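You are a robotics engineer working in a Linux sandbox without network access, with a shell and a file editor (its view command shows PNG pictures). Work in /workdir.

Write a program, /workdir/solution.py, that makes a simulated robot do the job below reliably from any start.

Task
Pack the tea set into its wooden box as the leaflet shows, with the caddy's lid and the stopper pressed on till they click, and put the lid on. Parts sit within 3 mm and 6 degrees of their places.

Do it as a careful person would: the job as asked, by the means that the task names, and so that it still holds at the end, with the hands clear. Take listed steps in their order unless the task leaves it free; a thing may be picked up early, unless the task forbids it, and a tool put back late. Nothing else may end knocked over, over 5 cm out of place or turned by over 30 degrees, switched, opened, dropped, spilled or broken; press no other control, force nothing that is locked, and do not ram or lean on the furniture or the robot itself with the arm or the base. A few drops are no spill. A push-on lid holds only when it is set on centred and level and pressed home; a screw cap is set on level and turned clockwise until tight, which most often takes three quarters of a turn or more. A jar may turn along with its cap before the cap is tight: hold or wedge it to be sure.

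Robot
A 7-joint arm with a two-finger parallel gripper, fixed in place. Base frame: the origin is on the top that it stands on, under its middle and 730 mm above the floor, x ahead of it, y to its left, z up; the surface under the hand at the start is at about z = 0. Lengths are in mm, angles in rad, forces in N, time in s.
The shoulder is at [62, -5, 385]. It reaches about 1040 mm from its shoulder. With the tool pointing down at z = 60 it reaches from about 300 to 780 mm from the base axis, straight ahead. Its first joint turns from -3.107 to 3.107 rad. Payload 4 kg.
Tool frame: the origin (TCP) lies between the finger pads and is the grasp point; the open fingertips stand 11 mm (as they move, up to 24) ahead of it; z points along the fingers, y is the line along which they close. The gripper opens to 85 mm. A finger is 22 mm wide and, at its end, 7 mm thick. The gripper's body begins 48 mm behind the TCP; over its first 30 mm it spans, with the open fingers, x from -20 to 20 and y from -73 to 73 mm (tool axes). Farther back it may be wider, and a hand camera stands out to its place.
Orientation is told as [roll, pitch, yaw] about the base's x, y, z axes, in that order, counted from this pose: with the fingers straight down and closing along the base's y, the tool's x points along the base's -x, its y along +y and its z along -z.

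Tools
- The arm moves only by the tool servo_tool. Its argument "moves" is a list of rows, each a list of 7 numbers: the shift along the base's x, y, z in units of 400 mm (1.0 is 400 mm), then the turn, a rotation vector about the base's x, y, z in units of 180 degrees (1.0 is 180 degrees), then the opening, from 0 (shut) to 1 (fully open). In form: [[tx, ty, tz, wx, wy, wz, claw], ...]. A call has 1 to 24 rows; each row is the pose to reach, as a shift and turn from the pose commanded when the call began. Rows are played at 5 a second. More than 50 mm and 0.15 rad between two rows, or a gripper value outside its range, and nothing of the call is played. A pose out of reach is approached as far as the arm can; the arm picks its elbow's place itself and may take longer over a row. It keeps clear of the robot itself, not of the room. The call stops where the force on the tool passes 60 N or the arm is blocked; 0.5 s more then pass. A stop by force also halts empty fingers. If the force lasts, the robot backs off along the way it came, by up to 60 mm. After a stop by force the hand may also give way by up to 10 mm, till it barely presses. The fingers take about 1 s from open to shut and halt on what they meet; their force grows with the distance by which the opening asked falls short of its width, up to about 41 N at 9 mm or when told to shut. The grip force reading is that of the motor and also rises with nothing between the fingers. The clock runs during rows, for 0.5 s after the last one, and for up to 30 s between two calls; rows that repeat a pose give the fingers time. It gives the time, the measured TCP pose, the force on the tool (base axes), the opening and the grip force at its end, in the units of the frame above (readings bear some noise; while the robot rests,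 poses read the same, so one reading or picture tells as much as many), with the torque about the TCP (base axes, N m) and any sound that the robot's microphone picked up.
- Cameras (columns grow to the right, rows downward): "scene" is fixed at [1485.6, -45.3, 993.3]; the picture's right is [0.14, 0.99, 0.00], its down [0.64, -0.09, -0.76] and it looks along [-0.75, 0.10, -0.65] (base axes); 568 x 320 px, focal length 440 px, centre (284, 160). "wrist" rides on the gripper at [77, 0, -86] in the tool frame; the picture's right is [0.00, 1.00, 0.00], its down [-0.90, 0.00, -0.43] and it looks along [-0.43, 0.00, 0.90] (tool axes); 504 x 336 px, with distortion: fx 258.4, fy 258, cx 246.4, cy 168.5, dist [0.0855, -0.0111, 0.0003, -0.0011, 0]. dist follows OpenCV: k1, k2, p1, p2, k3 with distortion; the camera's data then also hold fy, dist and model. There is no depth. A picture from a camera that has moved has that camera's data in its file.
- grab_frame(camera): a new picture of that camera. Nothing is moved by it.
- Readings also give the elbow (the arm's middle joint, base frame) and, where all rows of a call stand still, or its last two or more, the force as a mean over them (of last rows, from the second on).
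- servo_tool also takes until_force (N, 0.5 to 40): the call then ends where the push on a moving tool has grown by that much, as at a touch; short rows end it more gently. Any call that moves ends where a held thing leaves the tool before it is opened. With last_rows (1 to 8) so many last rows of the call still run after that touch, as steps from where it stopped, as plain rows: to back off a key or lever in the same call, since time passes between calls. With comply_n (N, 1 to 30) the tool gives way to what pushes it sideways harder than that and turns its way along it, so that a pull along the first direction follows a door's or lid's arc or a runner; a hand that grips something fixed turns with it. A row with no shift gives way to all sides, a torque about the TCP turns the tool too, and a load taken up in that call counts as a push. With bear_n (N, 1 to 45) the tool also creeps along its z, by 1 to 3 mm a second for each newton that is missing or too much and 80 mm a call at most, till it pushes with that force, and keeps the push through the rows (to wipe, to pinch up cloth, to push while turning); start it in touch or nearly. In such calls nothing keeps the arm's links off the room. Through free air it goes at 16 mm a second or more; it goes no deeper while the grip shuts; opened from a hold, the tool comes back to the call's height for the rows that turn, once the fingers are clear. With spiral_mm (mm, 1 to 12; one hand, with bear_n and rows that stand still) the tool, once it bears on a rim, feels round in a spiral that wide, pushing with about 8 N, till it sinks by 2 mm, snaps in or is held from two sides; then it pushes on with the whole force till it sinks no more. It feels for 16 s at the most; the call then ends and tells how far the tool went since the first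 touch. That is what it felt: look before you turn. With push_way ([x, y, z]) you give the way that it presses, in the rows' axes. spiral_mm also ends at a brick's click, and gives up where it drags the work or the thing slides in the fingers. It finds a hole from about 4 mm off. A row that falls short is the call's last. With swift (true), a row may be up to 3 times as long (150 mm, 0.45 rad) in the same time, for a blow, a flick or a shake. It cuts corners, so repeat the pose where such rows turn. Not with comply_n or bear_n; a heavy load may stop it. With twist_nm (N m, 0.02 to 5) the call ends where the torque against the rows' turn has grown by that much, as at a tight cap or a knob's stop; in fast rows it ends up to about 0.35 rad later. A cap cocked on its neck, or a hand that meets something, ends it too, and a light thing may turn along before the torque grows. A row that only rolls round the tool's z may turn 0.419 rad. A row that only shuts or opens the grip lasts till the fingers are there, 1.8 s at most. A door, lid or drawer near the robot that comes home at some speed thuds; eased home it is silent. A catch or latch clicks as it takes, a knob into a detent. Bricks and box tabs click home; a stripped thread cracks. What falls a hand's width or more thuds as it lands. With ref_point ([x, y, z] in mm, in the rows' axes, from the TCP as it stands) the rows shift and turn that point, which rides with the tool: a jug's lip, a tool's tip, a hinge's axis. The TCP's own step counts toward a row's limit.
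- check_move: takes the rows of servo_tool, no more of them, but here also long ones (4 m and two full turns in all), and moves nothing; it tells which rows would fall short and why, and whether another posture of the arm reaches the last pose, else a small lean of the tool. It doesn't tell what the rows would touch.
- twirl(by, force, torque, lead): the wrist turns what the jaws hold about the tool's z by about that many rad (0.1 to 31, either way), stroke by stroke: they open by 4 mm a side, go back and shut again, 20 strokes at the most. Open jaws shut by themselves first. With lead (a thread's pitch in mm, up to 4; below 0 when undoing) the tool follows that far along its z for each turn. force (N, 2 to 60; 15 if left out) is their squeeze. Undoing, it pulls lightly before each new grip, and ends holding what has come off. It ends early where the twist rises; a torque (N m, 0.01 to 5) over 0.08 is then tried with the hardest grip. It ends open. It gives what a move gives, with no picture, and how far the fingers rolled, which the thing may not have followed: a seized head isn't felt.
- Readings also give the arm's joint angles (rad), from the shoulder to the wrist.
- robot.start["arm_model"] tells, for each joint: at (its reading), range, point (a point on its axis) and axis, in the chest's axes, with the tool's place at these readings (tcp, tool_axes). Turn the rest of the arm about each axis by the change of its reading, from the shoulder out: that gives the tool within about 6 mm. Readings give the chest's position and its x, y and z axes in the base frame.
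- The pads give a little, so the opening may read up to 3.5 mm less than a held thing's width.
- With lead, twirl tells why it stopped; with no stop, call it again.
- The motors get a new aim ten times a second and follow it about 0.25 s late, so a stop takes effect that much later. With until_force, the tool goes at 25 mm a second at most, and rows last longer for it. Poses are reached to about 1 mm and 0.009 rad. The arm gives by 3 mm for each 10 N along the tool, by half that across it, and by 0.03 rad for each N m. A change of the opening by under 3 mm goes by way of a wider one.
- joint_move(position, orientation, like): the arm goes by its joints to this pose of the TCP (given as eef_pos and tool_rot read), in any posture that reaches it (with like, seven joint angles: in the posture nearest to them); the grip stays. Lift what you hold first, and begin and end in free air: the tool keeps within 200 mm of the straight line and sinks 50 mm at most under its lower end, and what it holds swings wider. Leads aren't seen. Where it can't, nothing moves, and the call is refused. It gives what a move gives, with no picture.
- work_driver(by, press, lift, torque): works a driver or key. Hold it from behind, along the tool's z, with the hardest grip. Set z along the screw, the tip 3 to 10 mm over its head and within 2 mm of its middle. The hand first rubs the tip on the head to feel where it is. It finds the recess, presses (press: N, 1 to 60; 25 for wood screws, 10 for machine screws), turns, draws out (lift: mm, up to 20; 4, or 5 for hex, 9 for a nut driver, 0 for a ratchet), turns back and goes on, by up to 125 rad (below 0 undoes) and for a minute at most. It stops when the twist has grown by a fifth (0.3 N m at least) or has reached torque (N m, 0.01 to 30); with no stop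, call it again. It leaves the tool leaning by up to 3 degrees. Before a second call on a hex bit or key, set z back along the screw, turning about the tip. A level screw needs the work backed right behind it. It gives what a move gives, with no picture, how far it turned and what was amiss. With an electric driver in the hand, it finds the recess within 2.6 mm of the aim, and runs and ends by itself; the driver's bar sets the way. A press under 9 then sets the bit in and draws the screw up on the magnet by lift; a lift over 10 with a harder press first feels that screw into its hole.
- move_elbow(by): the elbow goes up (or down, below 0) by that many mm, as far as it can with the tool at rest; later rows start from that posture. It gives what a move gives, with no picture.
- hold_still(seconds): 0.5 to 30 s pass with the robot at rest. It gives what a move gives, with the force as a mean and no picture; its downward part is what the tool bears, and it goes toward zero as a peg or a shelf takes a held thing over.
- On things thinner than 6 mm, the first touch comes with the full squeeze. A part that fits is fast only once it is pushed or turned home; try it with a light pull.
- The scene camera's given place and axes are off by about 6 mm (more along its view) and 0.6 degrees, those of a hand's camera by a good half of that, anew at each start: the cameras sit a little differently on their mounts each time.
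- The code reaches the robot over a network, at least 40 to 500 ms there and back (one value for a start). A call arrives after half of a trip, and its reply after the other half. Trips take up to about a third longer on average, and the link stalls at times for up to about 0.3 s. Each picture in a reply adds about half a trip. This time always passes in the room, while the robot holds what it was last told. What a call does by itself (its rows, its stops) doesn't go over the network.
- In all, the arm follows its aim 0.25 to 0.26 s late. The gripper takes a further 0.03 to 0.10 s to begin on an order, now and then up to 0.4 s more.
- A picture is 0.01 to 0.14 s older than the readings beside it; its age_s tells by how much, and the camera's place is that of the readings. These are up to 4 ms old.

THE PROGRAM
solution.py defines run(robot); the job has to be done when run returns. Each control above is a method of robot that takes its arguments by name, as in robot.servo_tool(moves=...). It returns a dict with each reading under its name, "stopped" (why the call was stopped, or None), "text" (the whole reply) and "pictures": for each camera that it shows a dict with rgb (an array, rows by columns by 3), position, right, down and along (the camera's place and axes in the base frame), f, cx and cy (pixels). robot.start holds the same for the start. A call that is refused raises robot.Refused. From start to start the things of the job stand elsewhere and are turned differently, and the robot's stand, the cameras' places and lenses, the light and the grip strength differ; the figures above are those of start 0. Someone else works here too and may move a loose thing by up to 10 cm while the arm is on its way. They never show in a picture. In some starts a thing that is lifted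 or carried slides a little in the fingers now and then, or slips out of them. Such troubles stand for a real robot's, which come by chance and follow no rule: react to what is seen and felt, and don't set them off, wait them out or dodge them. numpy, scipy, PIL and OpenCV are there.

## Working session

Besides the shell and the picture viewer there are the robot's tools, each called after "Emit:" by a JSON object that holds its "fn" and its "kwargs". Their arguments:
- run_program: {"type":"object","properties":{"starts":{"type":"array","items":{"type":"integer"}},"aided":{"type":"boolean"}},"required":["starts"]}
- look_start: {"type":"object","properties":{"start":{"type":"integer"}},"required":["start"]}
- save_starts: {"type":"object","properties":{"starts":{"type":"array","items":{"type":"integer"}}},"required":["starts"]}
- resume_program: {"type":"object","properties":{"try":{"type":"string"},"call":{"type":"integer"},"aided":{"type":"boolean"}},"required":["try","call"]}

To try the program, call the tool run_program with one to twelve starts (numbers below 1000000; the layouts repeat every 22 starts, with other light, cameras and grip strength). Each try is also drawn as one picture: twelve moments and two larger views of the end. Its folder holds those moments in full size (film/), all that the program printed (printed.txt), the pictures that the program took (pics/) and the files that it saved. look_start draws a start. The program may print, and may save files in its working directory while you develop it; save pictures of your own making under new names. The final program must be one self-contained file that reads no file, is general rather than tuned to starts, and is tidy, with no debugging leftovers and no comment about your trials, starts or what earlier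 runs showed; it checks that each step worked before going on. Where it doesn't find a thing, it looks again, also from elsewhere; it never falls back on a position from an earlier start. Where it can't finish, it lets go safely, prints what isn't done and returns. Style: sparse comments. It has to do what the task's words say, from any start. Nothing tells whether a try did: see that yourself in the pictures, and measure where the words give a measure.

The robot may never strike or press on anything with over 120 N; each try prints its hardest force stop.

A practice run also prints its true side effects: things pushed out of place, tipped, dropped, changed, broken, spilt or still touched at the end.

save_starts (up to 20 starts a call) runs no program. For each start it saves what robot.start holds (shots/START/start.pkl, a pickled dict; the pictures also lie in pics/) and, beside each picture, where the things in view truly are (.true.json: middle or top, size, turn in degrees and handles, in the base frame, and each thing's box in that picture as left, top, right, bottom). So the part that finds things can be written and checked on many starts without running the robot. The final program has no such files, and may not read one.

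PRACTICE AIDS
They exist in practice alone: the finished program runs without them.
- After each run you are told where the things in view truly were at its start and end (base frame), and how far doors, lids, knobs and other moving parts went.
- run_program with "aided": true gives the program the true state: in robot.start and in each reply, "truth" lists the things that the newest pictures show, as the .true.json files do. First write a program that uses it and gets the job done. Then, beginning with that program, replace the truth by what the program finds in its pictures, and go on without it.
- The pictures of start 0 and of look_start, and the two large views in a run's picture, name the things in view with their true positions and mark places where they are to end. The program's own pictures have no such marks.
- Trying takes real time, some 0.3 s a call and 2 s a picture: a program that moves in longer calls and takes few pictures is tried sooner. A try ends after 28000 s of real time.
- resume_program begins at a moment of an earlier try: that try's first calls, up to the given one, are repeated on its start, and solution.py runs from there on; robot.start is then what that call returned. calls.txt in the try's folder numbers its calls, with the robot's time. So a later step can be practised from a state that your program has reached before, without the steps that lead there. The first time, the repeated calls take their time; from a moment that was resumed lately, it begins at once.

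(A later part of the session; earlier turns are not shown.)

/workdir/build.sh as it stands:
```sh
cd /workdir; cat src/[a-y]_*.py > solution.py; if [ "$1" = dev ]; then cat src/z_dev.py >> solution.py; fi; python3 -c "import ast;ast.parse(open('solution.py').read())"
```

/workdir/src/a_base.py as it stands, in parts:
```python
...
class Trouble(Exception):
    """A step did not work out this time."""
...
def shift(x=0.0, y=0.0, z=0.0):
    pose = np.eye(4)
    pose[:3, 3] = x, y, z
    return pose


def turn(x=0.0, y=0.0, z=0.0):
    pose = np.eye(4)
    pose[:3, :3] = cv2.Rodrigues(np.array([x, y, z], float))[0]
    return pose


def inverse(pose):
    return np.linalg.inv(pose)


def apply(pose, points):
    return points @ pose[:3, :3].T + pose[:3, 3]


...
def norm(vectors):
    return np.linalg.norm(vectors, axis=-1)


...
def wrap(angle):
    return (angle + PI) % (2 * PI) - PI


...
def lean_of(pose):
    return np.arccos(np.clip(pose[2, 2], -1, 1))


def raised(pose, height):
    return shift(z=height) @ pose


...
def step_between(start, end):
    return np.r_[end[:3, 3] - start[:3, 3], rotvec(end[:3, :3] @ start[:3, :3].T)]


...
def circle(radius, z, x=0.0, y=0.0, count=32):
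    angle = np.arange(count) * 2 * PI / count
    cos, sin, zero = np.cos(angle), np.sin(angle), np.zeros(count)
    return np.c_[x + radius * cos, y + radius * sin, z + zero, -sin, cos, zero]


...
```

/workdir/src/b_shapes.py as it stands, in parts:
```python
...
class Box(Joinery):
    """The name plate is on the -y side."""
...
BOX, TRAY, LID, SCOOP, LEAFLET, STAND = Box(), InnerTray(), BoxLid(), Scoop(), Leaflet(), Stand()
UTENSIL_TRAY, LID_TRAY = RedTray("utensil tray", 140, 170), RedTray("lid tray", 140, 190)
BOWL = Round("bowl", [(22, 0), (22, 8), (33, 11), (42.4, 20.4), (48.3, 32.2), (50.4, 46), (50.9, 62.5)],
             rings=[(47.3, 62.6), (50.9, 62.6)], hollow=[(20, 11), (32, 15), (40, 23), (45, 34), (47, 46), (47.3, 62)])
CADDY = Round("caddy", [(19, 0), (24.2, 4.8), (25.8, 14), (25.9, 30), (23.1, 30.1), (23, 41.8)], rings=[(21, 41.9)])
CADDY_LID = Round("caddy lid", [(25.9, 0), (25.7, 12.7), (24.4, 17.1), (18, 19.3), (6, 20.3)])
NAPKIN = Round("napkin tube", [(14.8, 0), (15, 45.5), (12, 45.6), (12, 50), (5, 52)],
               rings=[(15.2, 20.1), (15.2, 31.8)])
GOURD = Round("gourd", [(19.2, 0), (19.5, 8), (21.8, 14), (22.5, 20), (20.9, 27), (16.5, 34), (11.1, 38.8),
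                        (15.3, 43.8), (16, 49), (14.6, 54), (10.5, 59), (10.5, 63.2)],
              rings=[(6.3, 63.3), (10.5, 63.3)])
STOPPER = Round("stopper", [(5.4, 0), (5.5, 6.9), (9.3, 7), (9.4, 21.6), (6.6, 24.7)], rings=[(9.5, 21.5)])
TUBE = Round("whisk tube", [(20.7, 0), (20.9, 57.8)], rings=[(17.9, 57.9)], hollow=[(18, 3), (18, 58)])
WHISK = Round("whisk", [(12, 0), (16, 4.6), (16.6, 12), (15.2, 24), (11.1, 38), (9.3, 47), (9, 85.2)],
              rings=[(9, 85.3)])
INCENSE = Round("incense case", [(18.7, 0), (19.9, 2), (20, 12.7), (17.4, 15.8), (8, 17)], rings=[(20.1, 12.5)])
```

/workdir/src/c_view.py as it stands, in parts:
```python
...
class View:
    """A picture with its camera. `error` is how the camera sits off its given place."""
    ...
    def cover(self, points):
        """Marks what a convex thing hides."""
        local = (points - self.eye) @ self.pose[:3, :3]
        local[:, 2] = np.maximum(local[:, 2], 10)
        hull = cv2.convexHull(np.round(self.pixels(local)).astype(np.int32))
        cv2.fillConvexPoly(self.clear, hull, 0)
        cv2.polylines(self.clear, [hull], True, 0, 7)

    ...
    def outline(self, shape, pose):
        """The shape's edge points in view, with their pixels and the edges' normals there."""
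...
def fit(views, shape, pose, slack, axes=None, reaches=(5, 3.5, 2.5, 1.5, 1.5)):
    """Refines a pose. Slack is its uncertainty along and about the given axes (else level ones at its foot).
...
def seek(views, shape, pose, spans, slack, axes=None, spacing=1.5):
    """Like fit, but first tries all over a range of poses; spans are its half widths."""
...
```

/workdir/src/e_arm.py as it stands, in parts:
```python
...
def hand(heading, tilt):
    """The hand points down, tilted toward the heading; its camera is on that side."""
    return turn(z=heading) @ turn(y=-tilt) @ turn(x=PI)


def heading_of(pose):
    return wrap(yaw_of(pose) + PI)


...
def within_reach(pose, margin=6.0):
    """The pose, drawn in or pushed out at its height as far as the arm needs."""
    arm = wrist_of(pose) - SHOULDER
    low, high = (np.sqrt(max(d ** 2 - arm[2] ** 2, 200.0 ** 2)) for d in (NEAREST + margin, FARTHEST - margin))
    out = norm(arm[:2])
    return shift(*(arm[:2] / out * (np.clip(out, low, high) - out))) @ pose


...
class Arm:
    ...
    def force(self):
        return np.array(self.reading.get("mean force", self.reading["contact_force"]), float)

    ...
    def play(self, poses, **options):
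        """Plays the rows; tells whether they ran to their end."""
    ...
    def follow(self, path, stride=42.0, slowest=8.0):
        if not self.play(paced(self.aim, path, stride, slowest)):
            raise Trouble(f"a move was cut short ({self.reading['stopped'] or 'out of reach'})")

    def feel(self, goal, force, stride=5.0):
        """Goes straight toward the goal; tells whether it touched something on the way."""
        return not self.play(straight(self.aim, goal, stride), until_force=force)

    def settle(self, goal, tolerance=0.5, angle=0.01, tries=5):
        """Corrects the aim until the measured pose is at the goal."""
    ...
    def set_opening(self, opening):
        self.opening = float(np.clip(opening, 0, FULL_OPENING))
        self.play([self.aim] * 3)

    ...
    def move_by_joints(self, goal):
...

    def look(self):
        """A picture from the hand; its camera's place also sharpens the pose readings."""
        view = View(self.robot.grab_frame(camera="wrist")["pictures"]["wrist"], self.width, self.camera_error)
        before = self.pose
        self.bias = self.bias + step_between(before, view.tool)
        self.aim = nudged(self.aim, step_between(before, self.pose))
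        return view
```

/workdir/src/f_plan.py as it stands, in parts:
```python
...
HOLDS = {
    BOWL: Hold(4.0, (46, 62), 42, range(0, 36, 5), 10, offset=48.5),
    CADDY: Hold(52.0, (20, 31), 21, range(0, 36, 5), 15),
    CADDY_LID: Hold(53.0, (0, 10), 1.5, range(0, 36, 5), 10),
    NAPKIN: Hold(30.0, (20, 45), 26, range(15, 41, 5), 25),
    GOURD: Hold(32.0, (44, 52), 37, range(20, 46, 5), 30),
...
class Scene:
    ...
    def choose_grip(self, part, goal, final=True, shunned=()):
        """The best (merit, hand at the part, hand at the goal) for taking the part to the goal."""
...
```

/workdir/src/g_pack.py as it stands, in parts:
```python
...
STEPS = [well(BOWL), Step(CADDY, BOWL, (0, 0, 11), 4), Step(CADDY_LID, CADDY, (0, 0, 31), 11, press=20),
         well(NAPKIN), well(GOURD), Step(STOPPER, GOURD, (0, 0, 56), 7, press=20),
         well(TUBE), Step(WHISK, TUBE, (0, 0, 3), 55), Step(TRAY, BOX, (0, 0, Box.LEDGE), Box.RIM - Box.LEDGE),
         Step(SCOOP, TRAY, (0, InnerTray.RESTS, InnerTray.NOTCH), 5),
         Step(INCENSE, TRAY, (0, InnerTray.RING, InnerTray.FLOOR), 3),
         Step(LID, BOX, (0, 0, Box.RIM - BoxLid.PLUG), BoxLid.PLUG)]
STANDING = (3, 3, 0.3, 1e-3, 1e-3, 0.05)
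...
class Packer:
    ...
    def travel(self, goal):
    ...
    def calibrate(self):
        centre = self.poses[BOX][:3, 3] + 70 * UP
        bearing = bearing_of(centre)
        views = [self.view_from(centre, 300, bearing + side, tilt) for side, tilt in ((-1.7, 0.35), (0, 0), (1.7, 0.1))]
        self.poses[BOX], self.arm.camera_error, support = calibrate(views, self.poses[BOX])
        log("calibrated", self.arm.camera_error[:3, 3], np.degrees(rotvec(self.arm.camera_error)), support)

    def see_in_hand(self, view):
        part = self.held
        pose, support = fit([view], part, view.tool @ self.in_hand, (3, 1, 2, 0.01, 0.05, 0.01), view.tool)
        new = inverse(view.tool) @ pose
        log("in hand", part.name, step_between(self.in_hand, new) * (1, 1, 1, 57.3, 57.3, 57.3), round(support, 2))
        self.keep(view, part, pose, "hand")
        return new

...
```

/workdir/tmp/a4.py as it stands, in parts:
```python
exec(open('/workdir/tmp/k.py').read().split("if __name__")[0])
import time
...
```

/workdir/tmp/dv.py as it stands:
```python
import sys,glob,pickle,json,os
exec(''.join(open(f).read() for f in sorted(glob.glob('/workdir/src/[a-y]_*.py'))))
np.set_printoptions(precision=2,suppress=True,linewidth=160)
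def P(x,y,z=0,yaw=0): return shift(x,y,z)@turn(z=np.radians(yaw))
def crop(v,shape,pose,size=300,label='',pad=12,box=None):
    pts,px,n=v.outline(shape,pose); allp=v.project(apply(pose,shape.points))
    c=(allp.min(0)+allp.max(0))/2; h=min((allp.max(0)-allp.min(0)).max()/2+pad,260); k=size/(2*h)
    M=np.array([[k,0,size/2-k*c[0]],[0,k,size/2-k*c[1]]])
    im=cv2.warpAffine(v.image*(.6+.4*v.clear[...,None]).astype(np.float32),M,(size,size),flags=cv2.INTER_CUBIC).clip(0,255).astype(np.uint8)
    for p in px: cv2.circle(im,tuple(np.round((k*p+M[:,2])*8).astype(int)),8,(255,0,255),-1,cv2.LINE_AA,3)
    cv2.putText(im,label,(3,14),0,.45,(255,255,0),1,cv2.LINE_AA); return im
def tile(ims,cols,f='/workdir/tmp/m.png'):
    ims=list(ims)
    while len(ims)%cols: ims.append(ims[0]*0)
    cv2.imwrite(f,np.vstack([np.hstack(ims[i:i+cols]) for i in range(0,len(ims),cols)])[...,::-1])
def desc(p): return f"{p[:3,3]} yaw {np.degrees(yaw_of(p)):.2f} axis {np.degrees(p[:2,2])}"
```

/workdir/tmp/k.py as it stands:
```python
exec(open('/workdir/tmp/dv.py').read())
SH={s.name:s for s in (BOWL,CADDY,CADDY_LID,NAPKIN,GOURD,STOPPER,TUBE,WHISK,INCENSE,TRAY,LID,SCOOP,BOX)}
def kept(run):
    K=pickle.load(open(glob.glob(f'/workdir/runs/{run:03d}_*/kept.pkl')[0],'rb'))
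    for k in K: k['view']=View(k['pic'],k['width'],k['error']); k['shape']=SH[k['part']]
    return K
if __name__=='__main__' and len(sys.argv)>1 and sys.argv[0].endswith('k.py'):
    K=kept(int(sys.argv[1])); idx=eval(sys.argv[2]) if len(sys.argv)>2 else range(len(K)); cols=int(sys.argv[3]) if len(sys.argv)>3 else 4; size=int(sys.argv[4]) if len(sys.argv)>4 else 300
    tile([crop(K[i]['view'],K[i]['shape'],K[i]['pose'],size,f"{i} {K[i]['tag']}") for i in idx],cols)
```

```bash
cd /workdir && python3 - <<'E'
s=open('src/g_pack.py').read()
a=s.index('    def see_in_hand(')
s=s[:a]+'''    def look(self):
        return self.arm.look()

    def see_in_hand(self, view):
        part = self.held
        slack = (3, 1.5, 2, 0.04, 0.05, 0.01) if part is BOWL else (3, 0.7, 2, 0.01, 0.05, 0.01)
        pose, support = seek([view], part, view.tool @ self.in_hand, (8, 0, 5, 0, 0.15, 0), slack, view.tool)
        new = inverse(view.tool) @ pose
        log("in hand", part.name, step_between(self.in_hand, new) * (1, 1, 1, 57.3, 57.3, 57.3), round(support, 2))
        self.keep(view, part, pose, "hand")
        return new

    def see_base(self, view, base):
        if self.held:
            view.cover(apply(view.tool @ self.in_hand, self.held.points))
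        pose, support = fit([view], base, self.poses[base], (1.5, 1.5, 0.2, 1e-3, 1e-3, 0.01))
        log("base", base.name, step_between(self.poses[base], pose) * (1, 1, 1, 57.3, 57.3, 57.3), round(support, 2))
        self.keep(view, base, pose, "base")
        return pose

    def keep(self, *what):
        pass

    def pick(self, part, goal):
        arm, hold = self.arm, HOLDS[part]
        merit, start, end = self.scene.choose_grip(part, goal)
        log("grip", part.name, merit, start[:3, 3], np.degrees([heading_of(start), heading_of(end), np.arccos(-start[2, 2])]))
        grip = inverse(self.poses[part]) @ start
        arm.opening = hold.width + 2 * hold.gap
        self.travel(within_reach(raised(start, 75)))
        views = [self.look()]
        self.poses[part], support = fit(views, part, self.poses[part], STANDING, reaches=(8, 5, 3.5, 2.5, 1.5))
        self.keep(views[0], part, self.poses[part], "hover")
        log("seen", self.poses[part][:3, 3], support)
        start = self.poses[part] @ grip
        arm.follow([raised(start, 28)])
        arm.settle(raised(start, 28), 1.0)
        views.append(self.look())
        self.poses[part], support = fit(views, part, self.poses[part], STANDING)
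        log("seen", self.poses[part][:3, 3], support)
        start = self.poses[part] @ grip
        if arm.feel(start, 4) and arm.feel(start, 4):
            raise Trouble("touched on the way down")
        arm.settle(start, 0.8, tries=2)
        arm.set_opening(0)
        log("shut", arm.width, arm.reading["finger_force"], arm.force)
        view = self.look()
        before = self.poses[part]
        self.poses[part], support = seek([view], part, before, (14, 14, 0, 0, 0, 0) if part is BOWL else (4, 4, 0, 0, 0, 0), STANDING)
        log("gripped", step_between(before, self.poses[part]) * (1, 1, 1, 57.3, 57.3, 57.3), support)
        self.keep(view, part, self.poses[part], "gripped")
        self.held, self.in_hand = part, inverse(view.tool) @ self.poses[part]
        arm.follow([raised(arm.aim, 20)], slowest=4)
        new = self.see_in_hand(self.look())
        if part is BOWL:
            self.in_hand = new
        return end

    def place(self, step, end):
        arm, part = self.arm, step.part
        goal = self.poses[step.base] @ step.place

        def hand_at(goal):
            if part.spins:
                goal = goal @ turn(z=wrap(heading_of(end) - heading_of(goal @ inverse(self.in_hand))))
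            return goal @ inverse(self.in_hand)

        self.travel(within_reach(raised(hand_at(goal), max(Box.RIM + 25 - goal[2, 3], 40))))
        view = self.look()
        new = self.see_in_hand(view)
        if norm(step_between(self.in_hand, new)[:3]) > 1.5:
            self.in_hand = new
        if part not in (TRAY, LID):
            self.poses[step.base] = self.see_base(view, step.base)
            goal = self.poses[step.base] @ step.place
        above = raised(hand_at(goal), step.sinks + 3)
        arm.follow([raised(above, arm.aim[2, 3] - above[2, 3])])
        if arm.feel(raised(above, 5), 5, 12) and arm.feel(raised(above, 5), 5, 12):
            raise Trouble("touched in the box")
        view = self.look()
        new = self.see_in_hand(view)
        if norm(step_between(self.in_hand, new)[:3]) > 1.5:
            self.in_hand = new
        target = hand_at(goal)
        arm.settle(raised(target, step.sinks + 2.5), 0.4, 0.005)
        for attempt in range(2):
            touched = arm.feel(raised(target, -4), 4, 2)
            log("touch", touched, step_between(target, arm.pose) * (1, 1, 1, 57.3, 57.3, 57.3), arm.force, arm.reading["moment"], arm.clicked)
        if arm.pose[2, 3] - target[2, 3] > 0.55 * step.sinks + 0.5:
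            arm.play([arm.aim] * 2, bear_n=8, spiral_mm=5, push_way=[0, 0, -1])
            log("spiral", step_between(target, arm.pose) * (1, 1, 1, 57.3, 57.3, 57.3), arm.force, arm.reading["text"].splitlines()[-2:], arm.reading["stopped"])
            arm.aim = arm.pose
        if step.press:
            for depth in range(7):
                arm.play([raised(arm.aim, -2.0)] * 2)
                log("press", step_between(target, arm.pose)[:3], arm.force, arm.clicked, arm.reading["text"].splitlines()[-1])
                if arm.clicked or arm.force[2] > 40:
                    break
            arm.clicked = False
            arm.play([arm.pose] * 2)
        self.see_in_hand(self.look())
        arm.set_opening(HOLDS[part].width + 6)
        self.held = None
        self.poses[part] = goal
        arm.follow([raised(arm.aim, 45)], slowest=4)
        arm.follow([within_reach(raised(arm.aim, max(30, 190 - arm.aim[2, 3])))])
        view = self.look()
        pose, support = seek([view], part, goal, (4, 4, 4, 0, 0, 0), (3, 3, 1, 0.02, 0.02, 0.05))
        self.keep(view, part, pose, "placed")
        log("placed", step_between(goal, pose) * (1, 1, 1, 57.3, 57.3, 57.3), support)
        self.poses[part], support = fit([view], part, goal, STANDING)
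        if part not in (TRAY, LID, SCOOP, INCENSE):
            self.poses[BOX] = self.see_base(view, BOX)

    def run(self):
        self.calibrate()
        for step in STEPS:
            self.place(step, self.pick(step.part, self.poses[step.base] @ step.place))


'''
open('src/g_pack.py','w').write(s)
E
cat > src/z_dev.py <<'E'
import pickle, traceback
np.set_printoptions(precision=2, suppress=True, linewidth=200)
NAMES = {BOX: "wooden tea set box", CADDY: "black lacquer caddy", NAPKIN: "blue and white napkin tube", TRAY: "pale inner tray",
         GOURD: "green sweets gourd", TUBE: "brown whisk tube", BOWL: "travel tea bowl", WHISK: "small bamboo whisk", SCOOP: "bamboo tea scoop",
         LID: "wooden box lid", INCENSE: "yellow incense case", CADDY_LID: "black caddy lid", STOPPER: "straw stopper",
         UTENSIL_TRAY: "red utensil tray", LEAFLET: "tea set leaflet", LID_TRAY: "red lid tray"}
KEPT = []
TRUTH = {}
def truth_poses(truth):
    T = {t["name"]: t for t in truth}
    return {s: shift(*T[n]["centre"][:2], T[n]["foot_top_z"][0]) @ turn(z=np.radians(T[n]["yaw"])) for s, n in NAMES.items() if n in T}
def keep(self, view, part, pose, tag):
    t = TRUTH.get(NAMES[part])
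    KEPT.append(dict(pic=view.picture, width=view.width, error=self.arm.camera_error, part=part.name, pose=pose, tag=tag, truth=dict(TRUTH)))
    if t and tag in ("hand", "placed"):
        c = apply(pose, np.array([0, 0, part.height / 2]))
        print("      truth", t["centre"], "tilt", t["tilt"], t["foot_top_z"], "est", c, round(np.degrees(lean_of(pose)), 1))
Packer.keep = keep
_init = View.__init__
def init(self, picture, *a):
    _init(self, picture, *a); self.picture = picture
View.__init__ = init
class Spy:
    def __init__(self, robot): self.robot = robot
    def __getattr__(self, name): return getattr(self.robot, name)
    def grab_frame(self, **k):
        r = self.robot.grab_frame(**k)
        TRUTH.update({t["name"]: t for t in r.get("truth", [])})
        return r
def run(robot):
    global log
    robot = Spy(robot)
    p = Packer(robot)
    def log(*w): print(f"[{p.arm.reading['time_s']:.0f}]", *[round(float(x), 2) if isinstance(x, float) else x for x in w])
    p.poses.update(truth_poses(robot.start["truth"]))
    try:
        p.arm.move_by_joints(shift(520, 0, 380) @ hand(0, 0.2))
        p.poses.update(truth_poses(robot.grab_frame(camera="wrist")["truth"]))
        p.run()
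    except Exception:
        traceback.print_exc(file=__import__("sys").stdout); print(p.arm.reading["text"])
    pickle.dump(KEPT, open("kept.pkl", "wb"))
E
sh build.sh dev
```

```text
(no output)
```

Emit:
{"fn": "run_program", "kwargs": {"starts": [2], "aided": true}}

```text
start 2: the program ran to its end; ended at 390 s after 270 calls; force stops 0; side effects: none; picture: runs/013_start2/film.png
truly, at the start (base frame, mm): wooden tea set box middle [350.0, 149.0, 67.0], turned 138.0 degrees; black lacquer caddy middle [475.0, 232.0, 21.0], turned -83.0 degrees; blue and white napkin tube middle [880.0, -22.0, 26.0], turned 62.0 degrees; pale inner tray middle [266.0, 505.0, 17.0], turned 132.0 degrees; green sweets gourd middle [530.0, 289.0, 32.0], turned 38.0 degrees; brown whisk tube middle [714.0, 93.0, 33.0], turned 44.0 degrees; travel tea bowl middle [663.0, -87.0, 35.0], turned 171.0 degrees; small bamboo whisk middle [658.0, 64.0, 47.0], turned -18.0 degrees; bamboo tea scoop middle [539.0, -91.0, 17.0], turned 135.0 degrees; wooden box lid middle [125.0, 380.0, 21.0], turned 132.0 degrees; yellow incense case middle [604.0, 13.0, 13.0], turned -48.0 degrees; black caddy lid middle [537.0, -16.0, 14.0], turned -53.0 degrees; straw stopper middle [450.0, -21.0, 17.0], turned -171.0 degrees; red utensil tray middle [631.0, 2.0, 7.0], turned 135.0 degrees
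truly, at the end (base frame, mm): wooden tea set box middle [350.0, 150.0, 67.0], turned 138.0 degrees; blue and white napkin tube middle [306.0, 129.0, 34.0], turned -32.0 degrees; pale inner tray middle [266.0, 505.0, 17.0], turned 131.0 degrees; green sweets gourd middle [271.0, 171.0, 40.0], turned -172.0 degrees; travel tea bowl middle [388.0, 116.0, 39.0], turned -156.0 degrees; small bamboo whisk middle [319.0, 228.0, 55.0], turned 82.0 degrees; bamboo tea scoop middle [539.0, -91.0, 17.0], turned 135.0 degrees; wooden box lid middle [125.0, 380.0, 21.0], turned 132.0 degrees; yellow incense case middle [604.0, 13.0, 13.0], turned -48.0 degrees; black caddy lid middle [390.0, 116.0, 65.0], turned -49.0 degrees; straw stopper middle [271.0, 171.0, 76.0], turned -72.0 degrees; red lid tray middle [191.0, 438.0, 7.0], turned 132.0 degrees
0.   40.09 -0.23  0.17  0.13] [-0.19  0.16  5.1 ] ['chest axes: [[1.0, 0.0, 0.0], [0.0, 1.0, 0.0], [0.0, 0.0, 1.0]]', 'stopped in row 2: it sank and bears again, or is held from two sides; the commanded pose is now the measured one'] stopped in row 2: it sank and bears again, or is held from two sides; the commanded pose is now the measured one
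[369] in hand whisk [ 5.46 -0.4  -0.54  0.21  0.57  0.09] 0.95
      truth [322.0, 221.0, 97.0] tilt 16 [51.0, 144.0] est [320.56 232.7   96.28] 0.6
      truth [319.0, 228.0, 55.0] tilt 0 [12.0, 97.0] est [320.49 227.97  53.49] 0.4
[374] placed [-0.77 -0.47  0.02 -0.18 -0.34 -0.  ] 0.9
[374] base box [-0.    0.37  0.01 -0.   -0.    0.02] 0.82
[374] grip inner tray 9.68 [264.92 506.2   36.43] [-48.   -41.68   5.  ]
[381] seen [265.84 504.97   4.13] 0.95
[382] seen [265.94 504.9    4.26] 0.89
[386] shut 11.8 23.8 [ 0.06 -0.05  0.63]
[386] gripped [-0.31 -0.13 -0.29 -0.    0.01 -0.17] 0.9
[388] in hand inner tray [ 7.91  0.98  5.26 -0.42  8.06 -0.13] 0.43
      truth [266.0, 505.0, 17.0] tilt 0 [4.0, 29.0] est [269.83 499.41  31.83] 8.1
Traceback (most recent call last):
  File "solution.py", line 1110, in run
    p.run()
    ~~~~~^^
  File "solution.py", line 1069, in run
    self.place(step, self.pick(step.part, self.poses[step.base] @ step.place))
    ~~~~~~~~~~^^^^^^^^^^^^^^^^^^^^^^^^^^^^^^^^^^^^^^^^^^^^^^^^^^^^^^^^^^^^^^^^
  File "solution.py", line 1019, in place
    self.travel(within_reach(raised(hand_at(goal), max(Box.RIM + 25 - goal[2, 3], 40))))
    ~~~~~~~~~~~^^^^^^^^^^^^^^^^^^^^^^^^^^^^^^^^^^^^^^^^^^^^^^^^^^^^^^^^^^^^^^^^^^^^^^^^^
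  File "solution.py", line 928, in travel
    return self.arm.follow(path)
           ~~~~~~~~~~~~~~~^^^^^^
  File "solution.py", line 664, in follow
    raise Trouble(f"a move was cut short ({self.reading['stopped'] or 'out of reach'})")
<run_path>.Trouble: a move was cut short (stopped in row 1: the held thing left the tool; the commanded pose is now the measured one)
time_s: 389.6
eef_pos: [264.4, 506.0, 55.9]
tool_rot: [0.0, 0.082, 2.294]
contact_force: [-1.0, -0.3, 0.1]
moment: [-0.03, 0.02, -0.02]
gripper_width: 0.0
finger_force: 17.8
joint angles: [1.433, 1.037, 0.375, 1.447, -0.365, 0.764, -1.805]
elbow: [116.3, 359.5, 600.7]
joints allow a turn about the tool's z of: [1.745, -5.934]
chest position: [0.2, -0.0, 384.7]
chest axes: [[1.0, 0.0, 0.0], [0.0, 1.0, 0.0], [0.0, 0.0, 1.0]]
stopped in row 1: the held thing left the tool; the commanded pose is now the measured one
```

```bash
cd /workdir; cut -c1-170 runs/013_start2/printed.txt | sed "s/'chest axes[^']*',//" | head -175
```

```text
[20] calibrated [-2.06 -0.92  2.46] [-0.46 -0.04  0.17] 1.0
[20] grip bowl 9.99 [664.26 -38.47  71.96] [ 1.   28.29 10.  ]
[34] seen [663.28 -86.56   3.94] 0.96
[37] seen [663.15 -86.49   3.84] 0.92
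[40] shut 4.1 20.9 [-0.34 -0.5   0.31]
[40] gripped [ 4.89  0.15 -0.14  0.01 -0.01  0.01] 0.82
[42] in hand bowl [ 0.97 -1.51 -0.7   0.74  0.81  0.02] 0.95
      truth [668.0, -85.0, 56.0] tilt 1 [24.0, 88.0] est [668.44 -84.83  56.49] 1.4
[47] in hand bowl [-0.06 -0.18  0.07  0.23 -0.02  0.01] 0.92
      truth [389.0, 115.0, 189.0] tilt 1 [157.0, 221.0] est [389.76 116.35 189.44] 0.6
[47] base box [-0.11 -0.28 -0.06  0.   -0.    0.01] 0.99
[54] in hand bowl [-0.1  -0.34 -0.1   0.35 -0.11  0.01] 0.93
      truth [389.0, 114.0, 54.0] tilt 1 [22.0, 86.0] est [389.1  114.63  55.12] 0.7
[58] touch True [-0.58  0.75  1.29  0.16  0.08 -0.13] [ 0.  -0.8 -2.1] [0.05, 0.05, 0.03] False
[59] touch True [-0.58  0.95  0.99  0.22 -0.02 -0.13] [-0.4 -0.4 -2.2] [0.05, 0.05, 0.01] False
[59] in hand bowl [ 0.18 -0.19 -0.25  0.15  0.03  0.  ] 0.96
      truth [388.0, 116.0, 39.0] tilt 0 [8.0, 70.0] est [388.25 116.67  40.1 ] 0.3
      truth [388.0, 116.0, 39.0] tilt 0 [8.0, 70.0] est [388.24 116.1   39.21] 0.2
[64] placed [-0.74  0.51  0.03 -0.11 -0.14 -0.  ] 0.93
[64] base box [-0.22  0.03 -0.02  0.   -0.    0.01] 0.89
[64] grip caddy 5.08 [474.88 229.72  44.02] [-93.   -1.7  15. ]
[74] seen [476.07 231.7   -0.03] 0.74
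[77] seen [475.9  231.57  -0.07] 0.71
[83] shut 50.9 23.5 [ 0.02 -0.12  0.1 ]
[83] gripped [0.24 1.53 0.04 0.   0.   0.  ] 0.51
[84] in hand caddy [-0.66 -0.63  2.21  0.16  0.55  0.06] 0.89
      truth [477.0, 233.0, 41.0] tilt 0 [20.0, 62.0] est [477.37 234.13  38.3 ] 0.5
[90] in hand caddy [-0.85 -0.53  2.27  0.02  0.52  0.03] 0.82
      truth [389.0, 117.0, 180.0] tilt 0 [159.0, 202.0] est [388.87 116.9  177.72] 1.0
[90] base bowl [ 0.31 -0.09 -0.02  0.    0.    0.  ] 1.0
[96] in hand caddy [ 0.1  -0.04  0.14 -0.01  0.19  0.  ] 0.97
      truth [389.0, 118.0, 54.0] tilt 0 [33.0, 75.0] est [388.85 117.78  51.01] 0.7
[103] touch True [ 0.59 -0.06 -0.19  0.35 -0.17  0.12] [ 0.6 -0.5  0.6] [-0.01, -0.01, -0.02] False
[104] touch True [ 0.29 -0.06 -0.19  0.12 -0.33  0.18] [-0.9  0.6  1. ] [0.01, -0.05, -0.01] False
[104] in hand caddy [-0.12  0.04  0.04 -0.07 -0.08 -0.02] 0.94
      truth [389.0, 116.0, 42.0] tilt 0 [21.0, 63.0] est [388.57 116.24  39.51] 0.2
      truth [389.0, 116.0, 42.0] tilt 0 [21.0, 63.0] est [388.96 116.26  39.92] 0.7
[109] placed [ 0.21  0.19  0.07 -0.08  0.7   0.01] 0.82
[109] base box [ 0.3   0.05 -0.01 -0.    0.   -0.09] 0.86
[109] grip caddy lid 6.92 [541.81 -16.25  27.73] [-3.  -1.7 10. ]
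[121] seen [537.68 -16.14   3.95] 0.95
[123] seen [537.48 -16.21   3.91] 0.91
[128] shut 52.0 23.3 [0.02 0.22 0.27]
[128] gripped [-0.32  0.15  0.01 -0.    0.    0.  ] 0.9
[130] in hand caddy lid [-1.44  0.21  0.97 -0.05  0.89 -0.02] 0.97
      truth [537.0, -17.0, 35.0] tilt 0 [25.0, 46.0] est [536.01 -16.57  33.62] 0.5
[133] in hand caddy lid [-0.01  0.05  0.   -0.01 -0.31 -0.  ] 0.88
      truth [388.0, 114.0, 169.0] tilt 0 [159.0, 180.0] est [388.46 114.47 168.85] 0.6
[133] base caddy [-0.2   0.21  0.    0.   -0.    0.  ] 0.71
[138] in hand caddy lid [ 0.29 -0.   -0.27  0.01 -0.83  0.  ] 0.92
      truth [388.0, 115.0, 79.0] tilt 0 [69.0, 90.0] est [389.03 115.43  79.26] 1.1
[141] touch True [-0.84  0.84  5.82 -0.03 -0.39  0.11] [-0.2  1.2  1.4] [0.03, -0.02, -0.02] False
[142] touch True [-0.74  0.94  5.82  0.03 -0.39  0.13] [0.6 0.  0.8] [0.0, 0.03, 0.02] False
[144] press [-0.14  0.04  5.52] [-0.8  0.6  5.1] False chest axes: [[1.0, 0.0, 0.0001], [0.0, 1.0, 0.0], [-0.0001, 0.0, 1.0]]
[144] press [0.16 0.24 5.32] [-0.6 -0.1  9.5] False chest axes: [[1.0, 0.0, 0.0001], [0.0, 1.0, 0.0], [-0.0001, 0.0, 1.0]]
[146] press [0.46 0.34 3.82] [-2.1  0.2 12.6] False heard: snap
[147] press [0.96 0.44 3.02] [-3.1 -0.5 13.6] False chest axes: [[1.0, 0.0, 0.0002], [0.0, 1.0, 0.0001], [-0.0002, -0.0001, 1.0]]
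[148] press [1.16 0.14 2.02] [-2.   0.2 15. ] False chest axes: [[1.0, 0.0, 0.0002], [0.0, 1.0, 0.0001], [-0.0002, -0.0001, 1.0]]
[149] press [ 1.76  0.34 -0.38] [-1.6  0.8 15.4] False chest axes: [[1.0, 0.0, 0.0002], [0.0, 1.0, 0.0001], [-0.0002, -0.0001, 1.0]]
[150] press [ 1.76  0.34 -2.18] [-0.8 -0.7 14.9] False chest axes: [[1.0, 0.0, 0.0002], [0.0, 1.0, 0.0001], [-0.0002, -0.0001, 1.0]]
[151] in hand caddy lid [-2.82  0.15 -4.78 -0.02  0.3  -0.01] 0.79
      truth [390.0, 116.0, 65.0] tilt 1 [55.0, 76.0] est [388.02 115.77  62.78] 0.6
      truth [390.0, 115.0, 65.0] tilt 0 [55.0, 76.0] est [388.53 116.02  60.06] 0.0
[155] placed [-0.5  -0.54 -0.05 -0.03 -0.   -0.  ] 0.93
[155] base box [-0.22  0.13 -0.01 -0.    0.   -0.02] 0.86
[155] grip napkin tube 1.83 [879.09 -22.03  52.2 ] [  2.  -91.8  25. ]
[162] seen [878.85 -21.48   0.01] 0.68
[165] seen [879.24 -21.58   0.01] 0.61
[168] shut 29.5 23.8 [ 0.06 -0.08  0.23]
[168] gripped [ 1.5   0.3  -0.04 -0.    0.   -0.  ] 0.67
[170] in hand napkin tube [-3.46 -0.2  -6.08  0.01 -8.8  -0.  ] 0.85
      truth [880.0, -21.0, 47.0] tilt 0 [21.0, 73.0] est [879.27 -21.1   50.29] 8.8
[176] in hand napkin tube [-5.99  0.04 -2.36  0.   -7.58  0.  ] 0.8
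      truth [304.0, 130.0, 185.0] tilt 0 [159.0, 211.0] est [304.34 133.35 184.02] 7.7
[176] base box [ 0.07 -0.14 -0.01  0.   -0.    0.07] 0.85
[184] in hand napkin tube [-0.42 -0.06  0.05  0.02 -0.27  0.01] 0.89
      truth [305.0, 127.0, 51.0] tilt 8 [22.0, 79.0] est [306.09 130.35  49.65] 0.3
[190] touch True [-0.83  0.24  6.63 -0.34  0.08 -0.01] [-0.3 -0.1  1.1] [0.0, -0.01, -0.01] False
[191] touch True [-0.63 -0.26  6.73  0.06 -0.03 -0.06] [-0.3 -0.6  0.9] [-0.04, 0.0, 0.0] False
[198] spiral [-0.23  3.54  0.73  1.08 -0.41  0.15] [-0.1   0.94  6.8 ] [ 'stopped in row 2: it sank and 
[198] in hand napkin tube [-0.32 -0.1   0.01  0.02 -0.4   0.01] 0.97
      truth [305.0, 132.0, 35.0] tilt 6 [7.0, 63.0] est [305.25 134.45  34.11] 1.5
      truth [306.0, 129.0, 34.0] tilt 0 [8.0, 60.0] est [306.05 129.36  34.05] 0.2
[202] placed [ 0.04 -1.29  0.16  0.07  0.14  0.  ] 0.96
[202] base box [ 0.03 -0.11 -0.01  0.   -0.   -0.  ] 0.81
[202] grip gourd 7.54 [522.85 285.2   63.03] [ 28.   178.27  30.  ]
[212] seen [530.91 289.34   0.02] 0.95
[214] seen [530.89 289.37   0.08] 0.88
[219] shut 31.6 23.2 [-0.1   0.    0.04]
[219] gripped [-0.13 -0.11  0.05 -0.    0.   -0.  ] 0.92
[221] in hand gourd [-0.03 -0.16 -0.84  0.12 -0.55  0.07] 0.93
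      truth [530.0, 290.0, 51.0] tilt 0 [19.0, 82.0] est [530.33 289.75  51.25] 0.6
[229] in hand gourd [ 0.59 -0.02 -0.69  0.02  0.1   0.01] 0.93
      truth [268.0, 171.0, 190.0] tilt 0 [158.0, 222.0] est [268.96 170.98 191.07] 0.3
[229] base box [-0.01  0.12  0.   -0.   -0.    0.04] 0.93
[236] in hand gourd [-0.33 -0.08 -1.38  0.05 -1.02  0.03] 0.9
      truth [268.0, 170.0, 54.0] tilt 0 [23.0, 86.0] est [269.17 170.84  55.71] 0.8
[242] touch True [-0.53 -0.24  0.08 -0.07  0.15  0.03] [ 0.3 -0.6  0. ] [0.01, -0.02, 0.01] False
[244] touch True [ 1.07  0.16  0.18 -0.07  0.15 -0.03] [ 1.  -0.1  0.1] [0.03, -0.02, 0.06] False
[244] in hand gourd [-0.23 -0.08 -1.51  0.06 -1.03  0.04] 0.9
      truth [271.0, 170.0, 40.0] tilt 0 [8.0, 71.0] est [271.83 170.52  40.98] 0.9
      truth [270.0, 170.0, 40.0] tilt 0 [8.0, 71.0] est [271.25 170.37  39.56] 0.3
[248] placed [ 0.99 -0.08  0.09 -0.13 -0.24  0.  ] 0.93
[248] base box [-0.03  0.08 -0.01  0.   -0.   -0.01] 0.73
[248] grip stopper 0.39 [449.78 -22.13  39.39] [ 79.   178.31  25.  ]
[256] seen [450.45 -20.74   3.99] 0.89
[257] seen [450.44 -20.91   3.96] 0.92
[261] shut 18.8 23.6 [-0.04 -0.12  0.29]
[261] gripped [ 0.47  0.   -0.03 -0.    0.    0.  ] 1.0
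[262] in hand stopper [-0.93 -0.03  0.62  0.01 -0.8   0.  ] 0.85
      truth [451.0, -21.0, 37.0] tilt 0 [24.0, 49.0] est [451.63 -21.26  35.45] 0.8
[268] in hand stopper [-0.7   0.07  0.7  -0.01 -0.6  -0.  ] 0.95
      truth [270.0, 169.0, 172.0] tilt 0 [159.0, 184.0] est [271.28 169.38 170.5 ] 0.6
[268] base gourd [-0.13  0.09  0.   -0.   -0.   -0.  ] 0.9
[273] in hand stopper [-0.62 -0.03  0.51  0.   -0.58 -0.  ] 0.94
      truth [271.0, 170.0, 91.0] tilt 0 [79.0, 104.0] est [271.38 169.96  90.41] 0.5
[279] touch True [ 0.29  0.06 -0.8  -0.2   0.1   0.14] [0.  0.9 0. ] [0.05, -0.02, 0.0] False
[280] touch True [ 0.29 -0.34 -0.9   0.05 -0.02 -0.09] [ 0.7 -0.3  0.3] [0.01, 0.01, 0.02] False
[282] press [ 0.39 -0.34 -0.9 ] [-0.9 -0.6  5.8] False chest axes: [[1.0, 0.0, 0.0001], [0.0, 1.0, 0.0], [-0.0001, 0.0, 1.0]]
[283] press [ 0.79 -0.54 -1.  ] [-1.9 -0.6  8.4] False chest axes: [[1.0, 0.0, 0.0001], [0.0, 1.0, 0.0001], [-0.0001, -0.0001, 1.0]]
[284] press [ 1.09 -0.64 -1.4 ] [-2.8 -1.4 12.8] False chest axes: [[1.0, 0.0, 0.0001], [0.0, 1.0, 0.0001], [-0.0001, -0.0001, 1.0]]
[285] press [ 0.99 -0.04 -2.3 ] [-1.1 -0.5 17.1] False chest axes: [[1.0, 0.0, 0.0002], [0.0, 1.0, 0.0001], [-0.0002, -0.0001, 1.0]]
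[286] press [ 1.19  0.16 -2.5 ] [-2.3 -1.6 21.3] False chest axes: [[1.0, 0.0, 0.0002], [0.0, 1.0, 0.0001], [-0.0002, -0.0001, 1.0]]
[287] press [ 1.19  0.06 -2.6 ] [-1.6 -1.3 27.1] False chest axes: [[1.0, 0.0, 0.0002], [0.0, 1.0, 0.0002], [-0.0002, -0.0002, 1.0]]
[288] press [ 1.39  0.36 -2.7 ] [-1.6 -2.8 32.2] False chest axes: [[1.0, 0.0, 0.0003], [0.0, 1.0, 0.0002], [-0.0003, -0.0002, 1.0]]
[289] in hand stopper [-0.72  0.09 -0.   -0.02 -0.69 -0.01] 0.95
      truth [271.0, 170.0, 76.0] tilt 0 [63.0, 88.0] est [272.96 170.77  73.88] 0.7
      truth [271.0, 170.0, 76.0] tilt 0 [63.0, 88.0] est [272.46 170.62  71.63] 0.1
[293] placed [ 1.46  0.09 -4.6  -0.05 -0.09  0.  ] 0.92
[293] base box [-0.18  0.08  0.    0.    0.   -0.04] 0.85
[293] grip whisk tube 3.54 [709.02  90.78  64.73] [24.   98.26 35.  ]
[303] seen [714.96  93.57   4.  ] 0.85
[304] seen [715.06  93.65   4.  ] 0.8
[308] shut 41.5 23.8 [ 0.16 -0.1   0.24]
[308] gripped [ 0.27 -0.13  0.03 -0.    0.    0.  ] 0.92
[310] in hand whisk tube [ 0.27 -0.03 -0.36  0.    0.   -0.  ] 0.86
      truth [715.0, 93.0, 53.0] tilt 0 [23.0, 82.0] est [716.14  93.79  52.58] 0.0
[314] in hand whisk tube [ 0.56  0.18 -0.69 -0.02 -0.05  0.  ] 0.83
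      truth [320.0, 226.0, 189.0] tilt 0 [160.0, 218.0] est [321.55 227.14 189.77] 0.3
[314] base box [ 0.6   0.16 -0.    0.    0.    0.11] 0.77
[321] in hand whisk tube [ 1.   -0.07  8.32  0.03  8.82  0.01] 0.67
      truth [320.0, 227.0, 54.0] tilt 0 [25.0, 83.0] est [319.91 228.95  46.91] 9.2
[326] touch True [ 0.28 -0.57  1.47  0.16  0.04  0.11] [ 0.2 -0.9  0.5] [-0.06, 0.03, 0.0] False
[327] touch True [ 0.08 -0.17  1.17  0.21 -0.27  0.08] [0.9 0.9 0.9] [0.01, -0.06, -0.01] False
[327] in hand whisk tube [-2.81  0.08 -8.18 -0.01 -7.74 -0.  ] 0.73
      truth [321.0, 226.0, 44.0] tilt 5 [13.0, 75.0] est [321.64 225.36  44.14] 7.6
      truth [321.0, 228.0, 37.0] tilt 0 [8.0, 66.0] est [321.93 227.11  32.53] 0.9
[332] placed [ 0.92 -0.72 -4.24 -0.81 -0.47 -0.01] 0.93
[332] base box [-0.09 -0.09  0.   -0.   -0.   -0.06] 0.67
[332] grip whisk 8.36 [653.88  63.86  93.64] [ 2.   98.37 30.  ]
[340] seen [659.05  64.75   3.99] 0.95
[342] seen [659.    64.71   3.97] 0.95
[345] shut 18.0 23.8 [0.34 0.21 0.13]
[345] gripped [-0.01  0.54 -0.   -0.   -0.   -0.  ] 0.85
[347] in hand whisk [-11.1   -0.28  -0.77   0.1   -6.02   0.05] 0.91
      truth [659.0, 64.0, 66.0] tilt 1 [24.0, 109.0] est [654.57  64.31  61.08] 6.1
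[352] in hand whisk [1.94 0.01 4.87 0.01 3.26 0.01] 0.95
      truth [321.0, 228.0, 201.0] tilt 0 [159.0, 244.0] est [321.28 229.74 198.07] 3.5
[352] base whisk tube [0. 0. 0. 0. 0. 0.] 0.0
[357] in hand whisk [ 3.05  0.31  0.45 -0.1   1.94 -0.04] 1.0
      truth [320.0, 226.0, 119.0] tilt 3 [76.0, 163.0] est [320.41 229.11 116.53] 2.1
[364] touch True [-0.65  0.3  51.39 -0.03 -0.06  0.01] [-1.   0.3  1. ] [0.01, 0.02, 0.03] False
[365] touch True [-0.55  0.2  51.39 -0.12 -0.18 -0.04] [-0.6 -0.1  0.5] [-0.01, -0.02, 0.0] False
[369] spiral [ 0.15 -0.   40.09 -0.23  0.17  0.13] [-0.19  0.16  5.1 ] [ 'stopped in row 2: it sank and 
[369] in hand whisk [ 5.46 -0.4  -0.54  0.21  0.57  0.09] 0.95
      truth [322.0, 221.0, 97.0] tilt 16 [51.0, 144.0] est [320.56 232.7   96.28] 0.6
      truth [319.0, 228.0, 55.0] tilt 0 [12.0, 97.0] est [320.49 227.97  53.49] 0.4
[374] placed [-0.77 -0.47  0.02 -0.18 -0.34 -0.  ] 0.9
[374] base box [-0.    0.37  0.01 -0.   -0.    0.02] 0.82
[374] grip inner tray 9.68 [264.92 506.2   36.43] [-48.   -41.68   5.  ]
[381] seen [265.84 504.97   4.13] 0.95
[382] seen [265.94 504.9    4.26] 0.89
[386] shut 11.8 23.8 [ 0.06 -0.05  0.63]
[386] gripped [-0.31 -0.13 -0.29 -0.    0.01 -0.17] 0.9
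[388] in hand inner tray [ 7.91  0.98  5.26 -0.42  8.06 -0.13] 0.43
```

```bash
cd /workdir
cat > tmp/a5.py <<'E'
exec(open('/workdir/tmp/k.py').read().split("if __name__")[0])
K=kept(13); 
idx=[i for i,k in enumerate(K) if k['part'] in('napkin tube','whisk tube','whisk') and k['tag'] in('gripped','hand')]
print(idx)
ims=[]
for i in idx:
    k=K[i]; v=k['view']; t=k['truth'][[n for n in k['truth'] if n.endswith(k['part'])][0]]
    im=(255*(v.image/255)**.7).astype(np.uint8)[120:330,140:350]; im=cv2.resize(im,None,fx=1.8,fy=1.8,interpolation=cv2.INTER_CUBIC)
    cv2.putText(im,f"{i} {k['tag']} tilt {t['tilt']}",(3,14),0,.5,(255,255,0),1,cv2.LINE_AA); ims.append(im)
tile(ims,5)
E
python3 tmp/a5.py
```

```text
[28, 29, 30, 32, 33, 55, 56, 57, 59, 60, 64, 65, 66, 68, 69]
```

View /workdir/tmp/m.png

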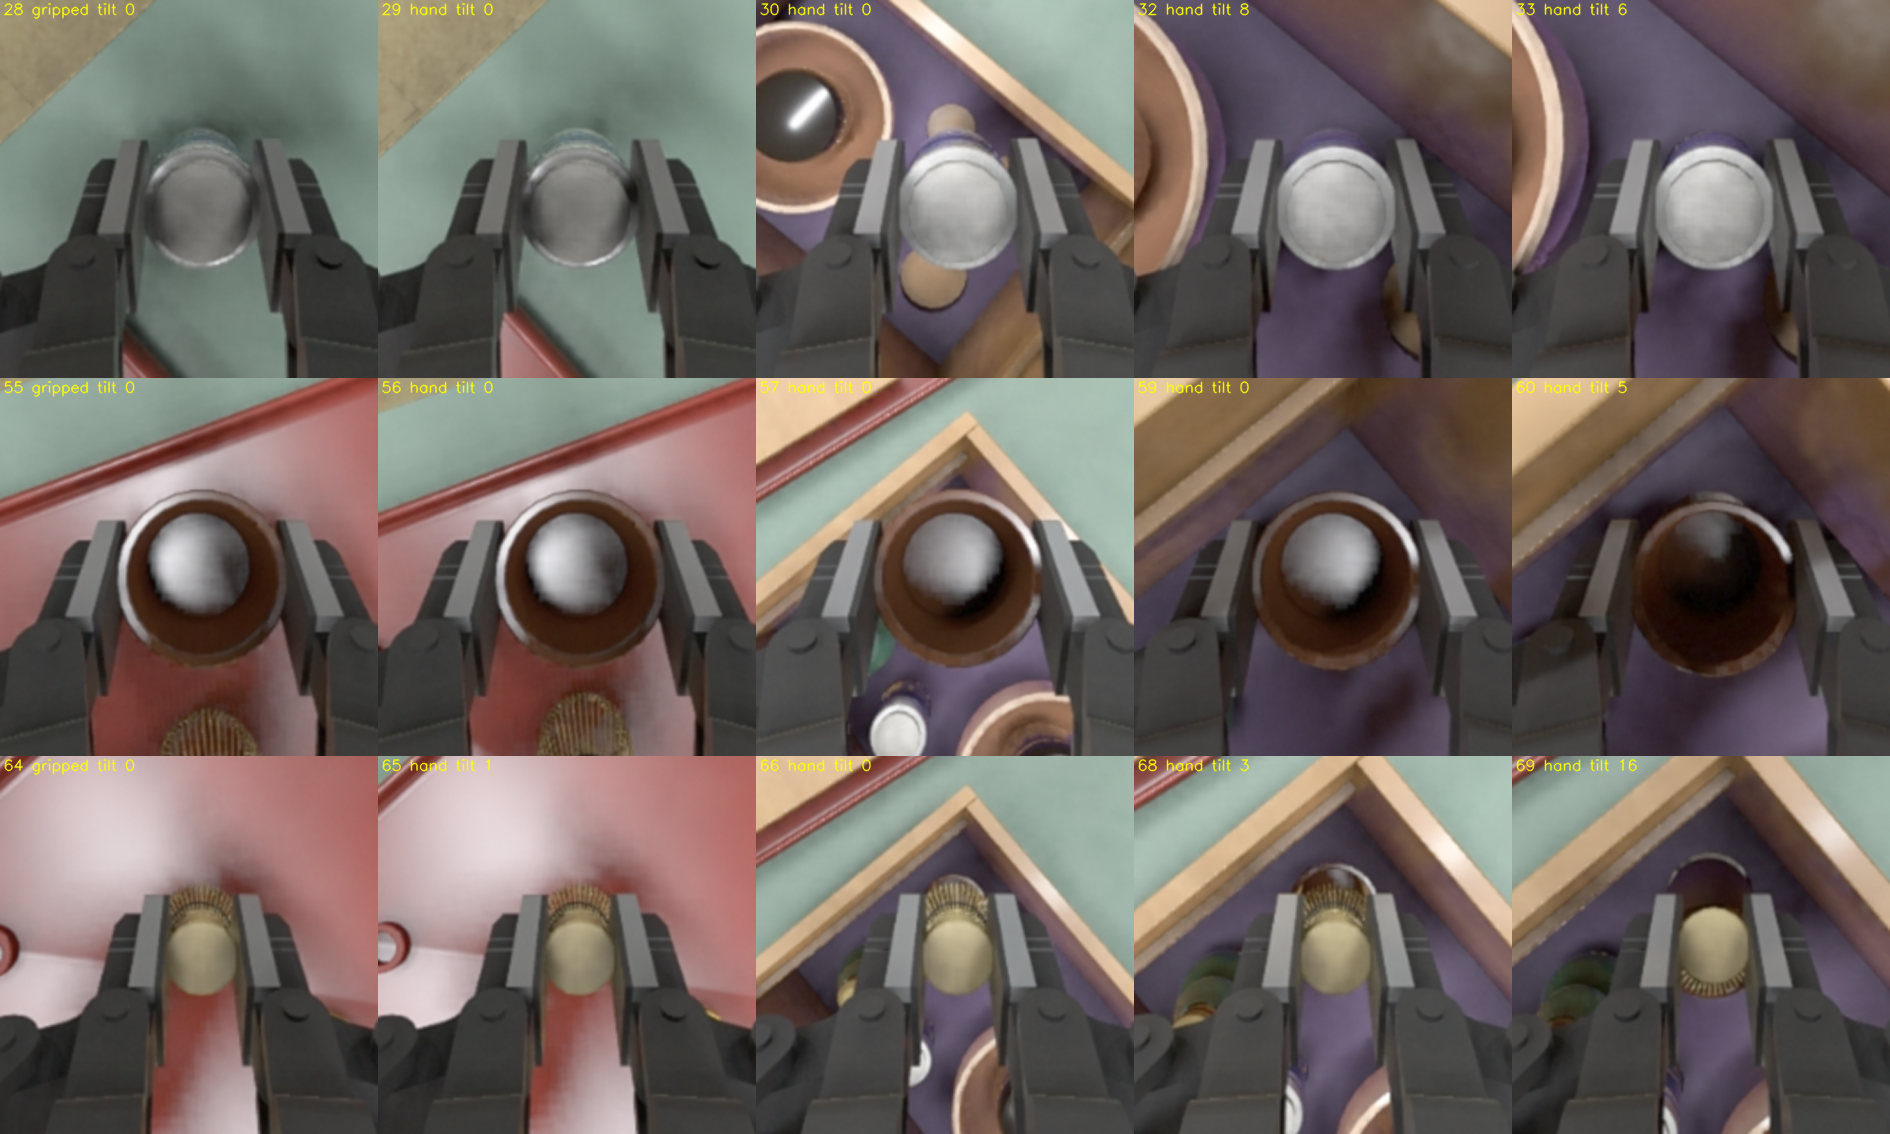

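```bash
cd /workdir && cat > tmp/a6.py <<'E'
exec(open('/workdir/tmp/k.py').read().split("if __name__")[0])
K=kept(13); 
idx=[i for i,k in enumerate(K) if k['part'] in('inner tray',)]
ims=[]
for i in idx:
    k=K[i]; v=k['view']; im=v.image.astype(np.uint8).copy()
    for p in v.outline(k['shape'],k['pose'])[1]: cv2.circle(im,tuple(np.round(p*8).astype(int)),8,(255,0,255),-1,cv2.LINE_AA,3)
    ims.append(cv2.resize(im,None,fx=1.3,fy=1.3)); print(k['tag'],k['width'],v.tool[:3,3])
tile(ims,3)
E
python3 tmp/a6.py; tail -8 runs/013_start2/calls.txt
```

```text
hover 24.9 [265.32 505.51 111.21]
gripped 11.8 [264.55 506.38  36.15]
hand 0.0 [265.06 506.54  56.22]
263 382.3 s grab_frame
264 384.2 s servo_tool
265 385.8 s servo_tool
266 386.1 s grab_frame
267 387.6 s servo_tool
268 387.7 s grab_frame
269 388.8 s check_move
270 389.6 s servo_tool
```

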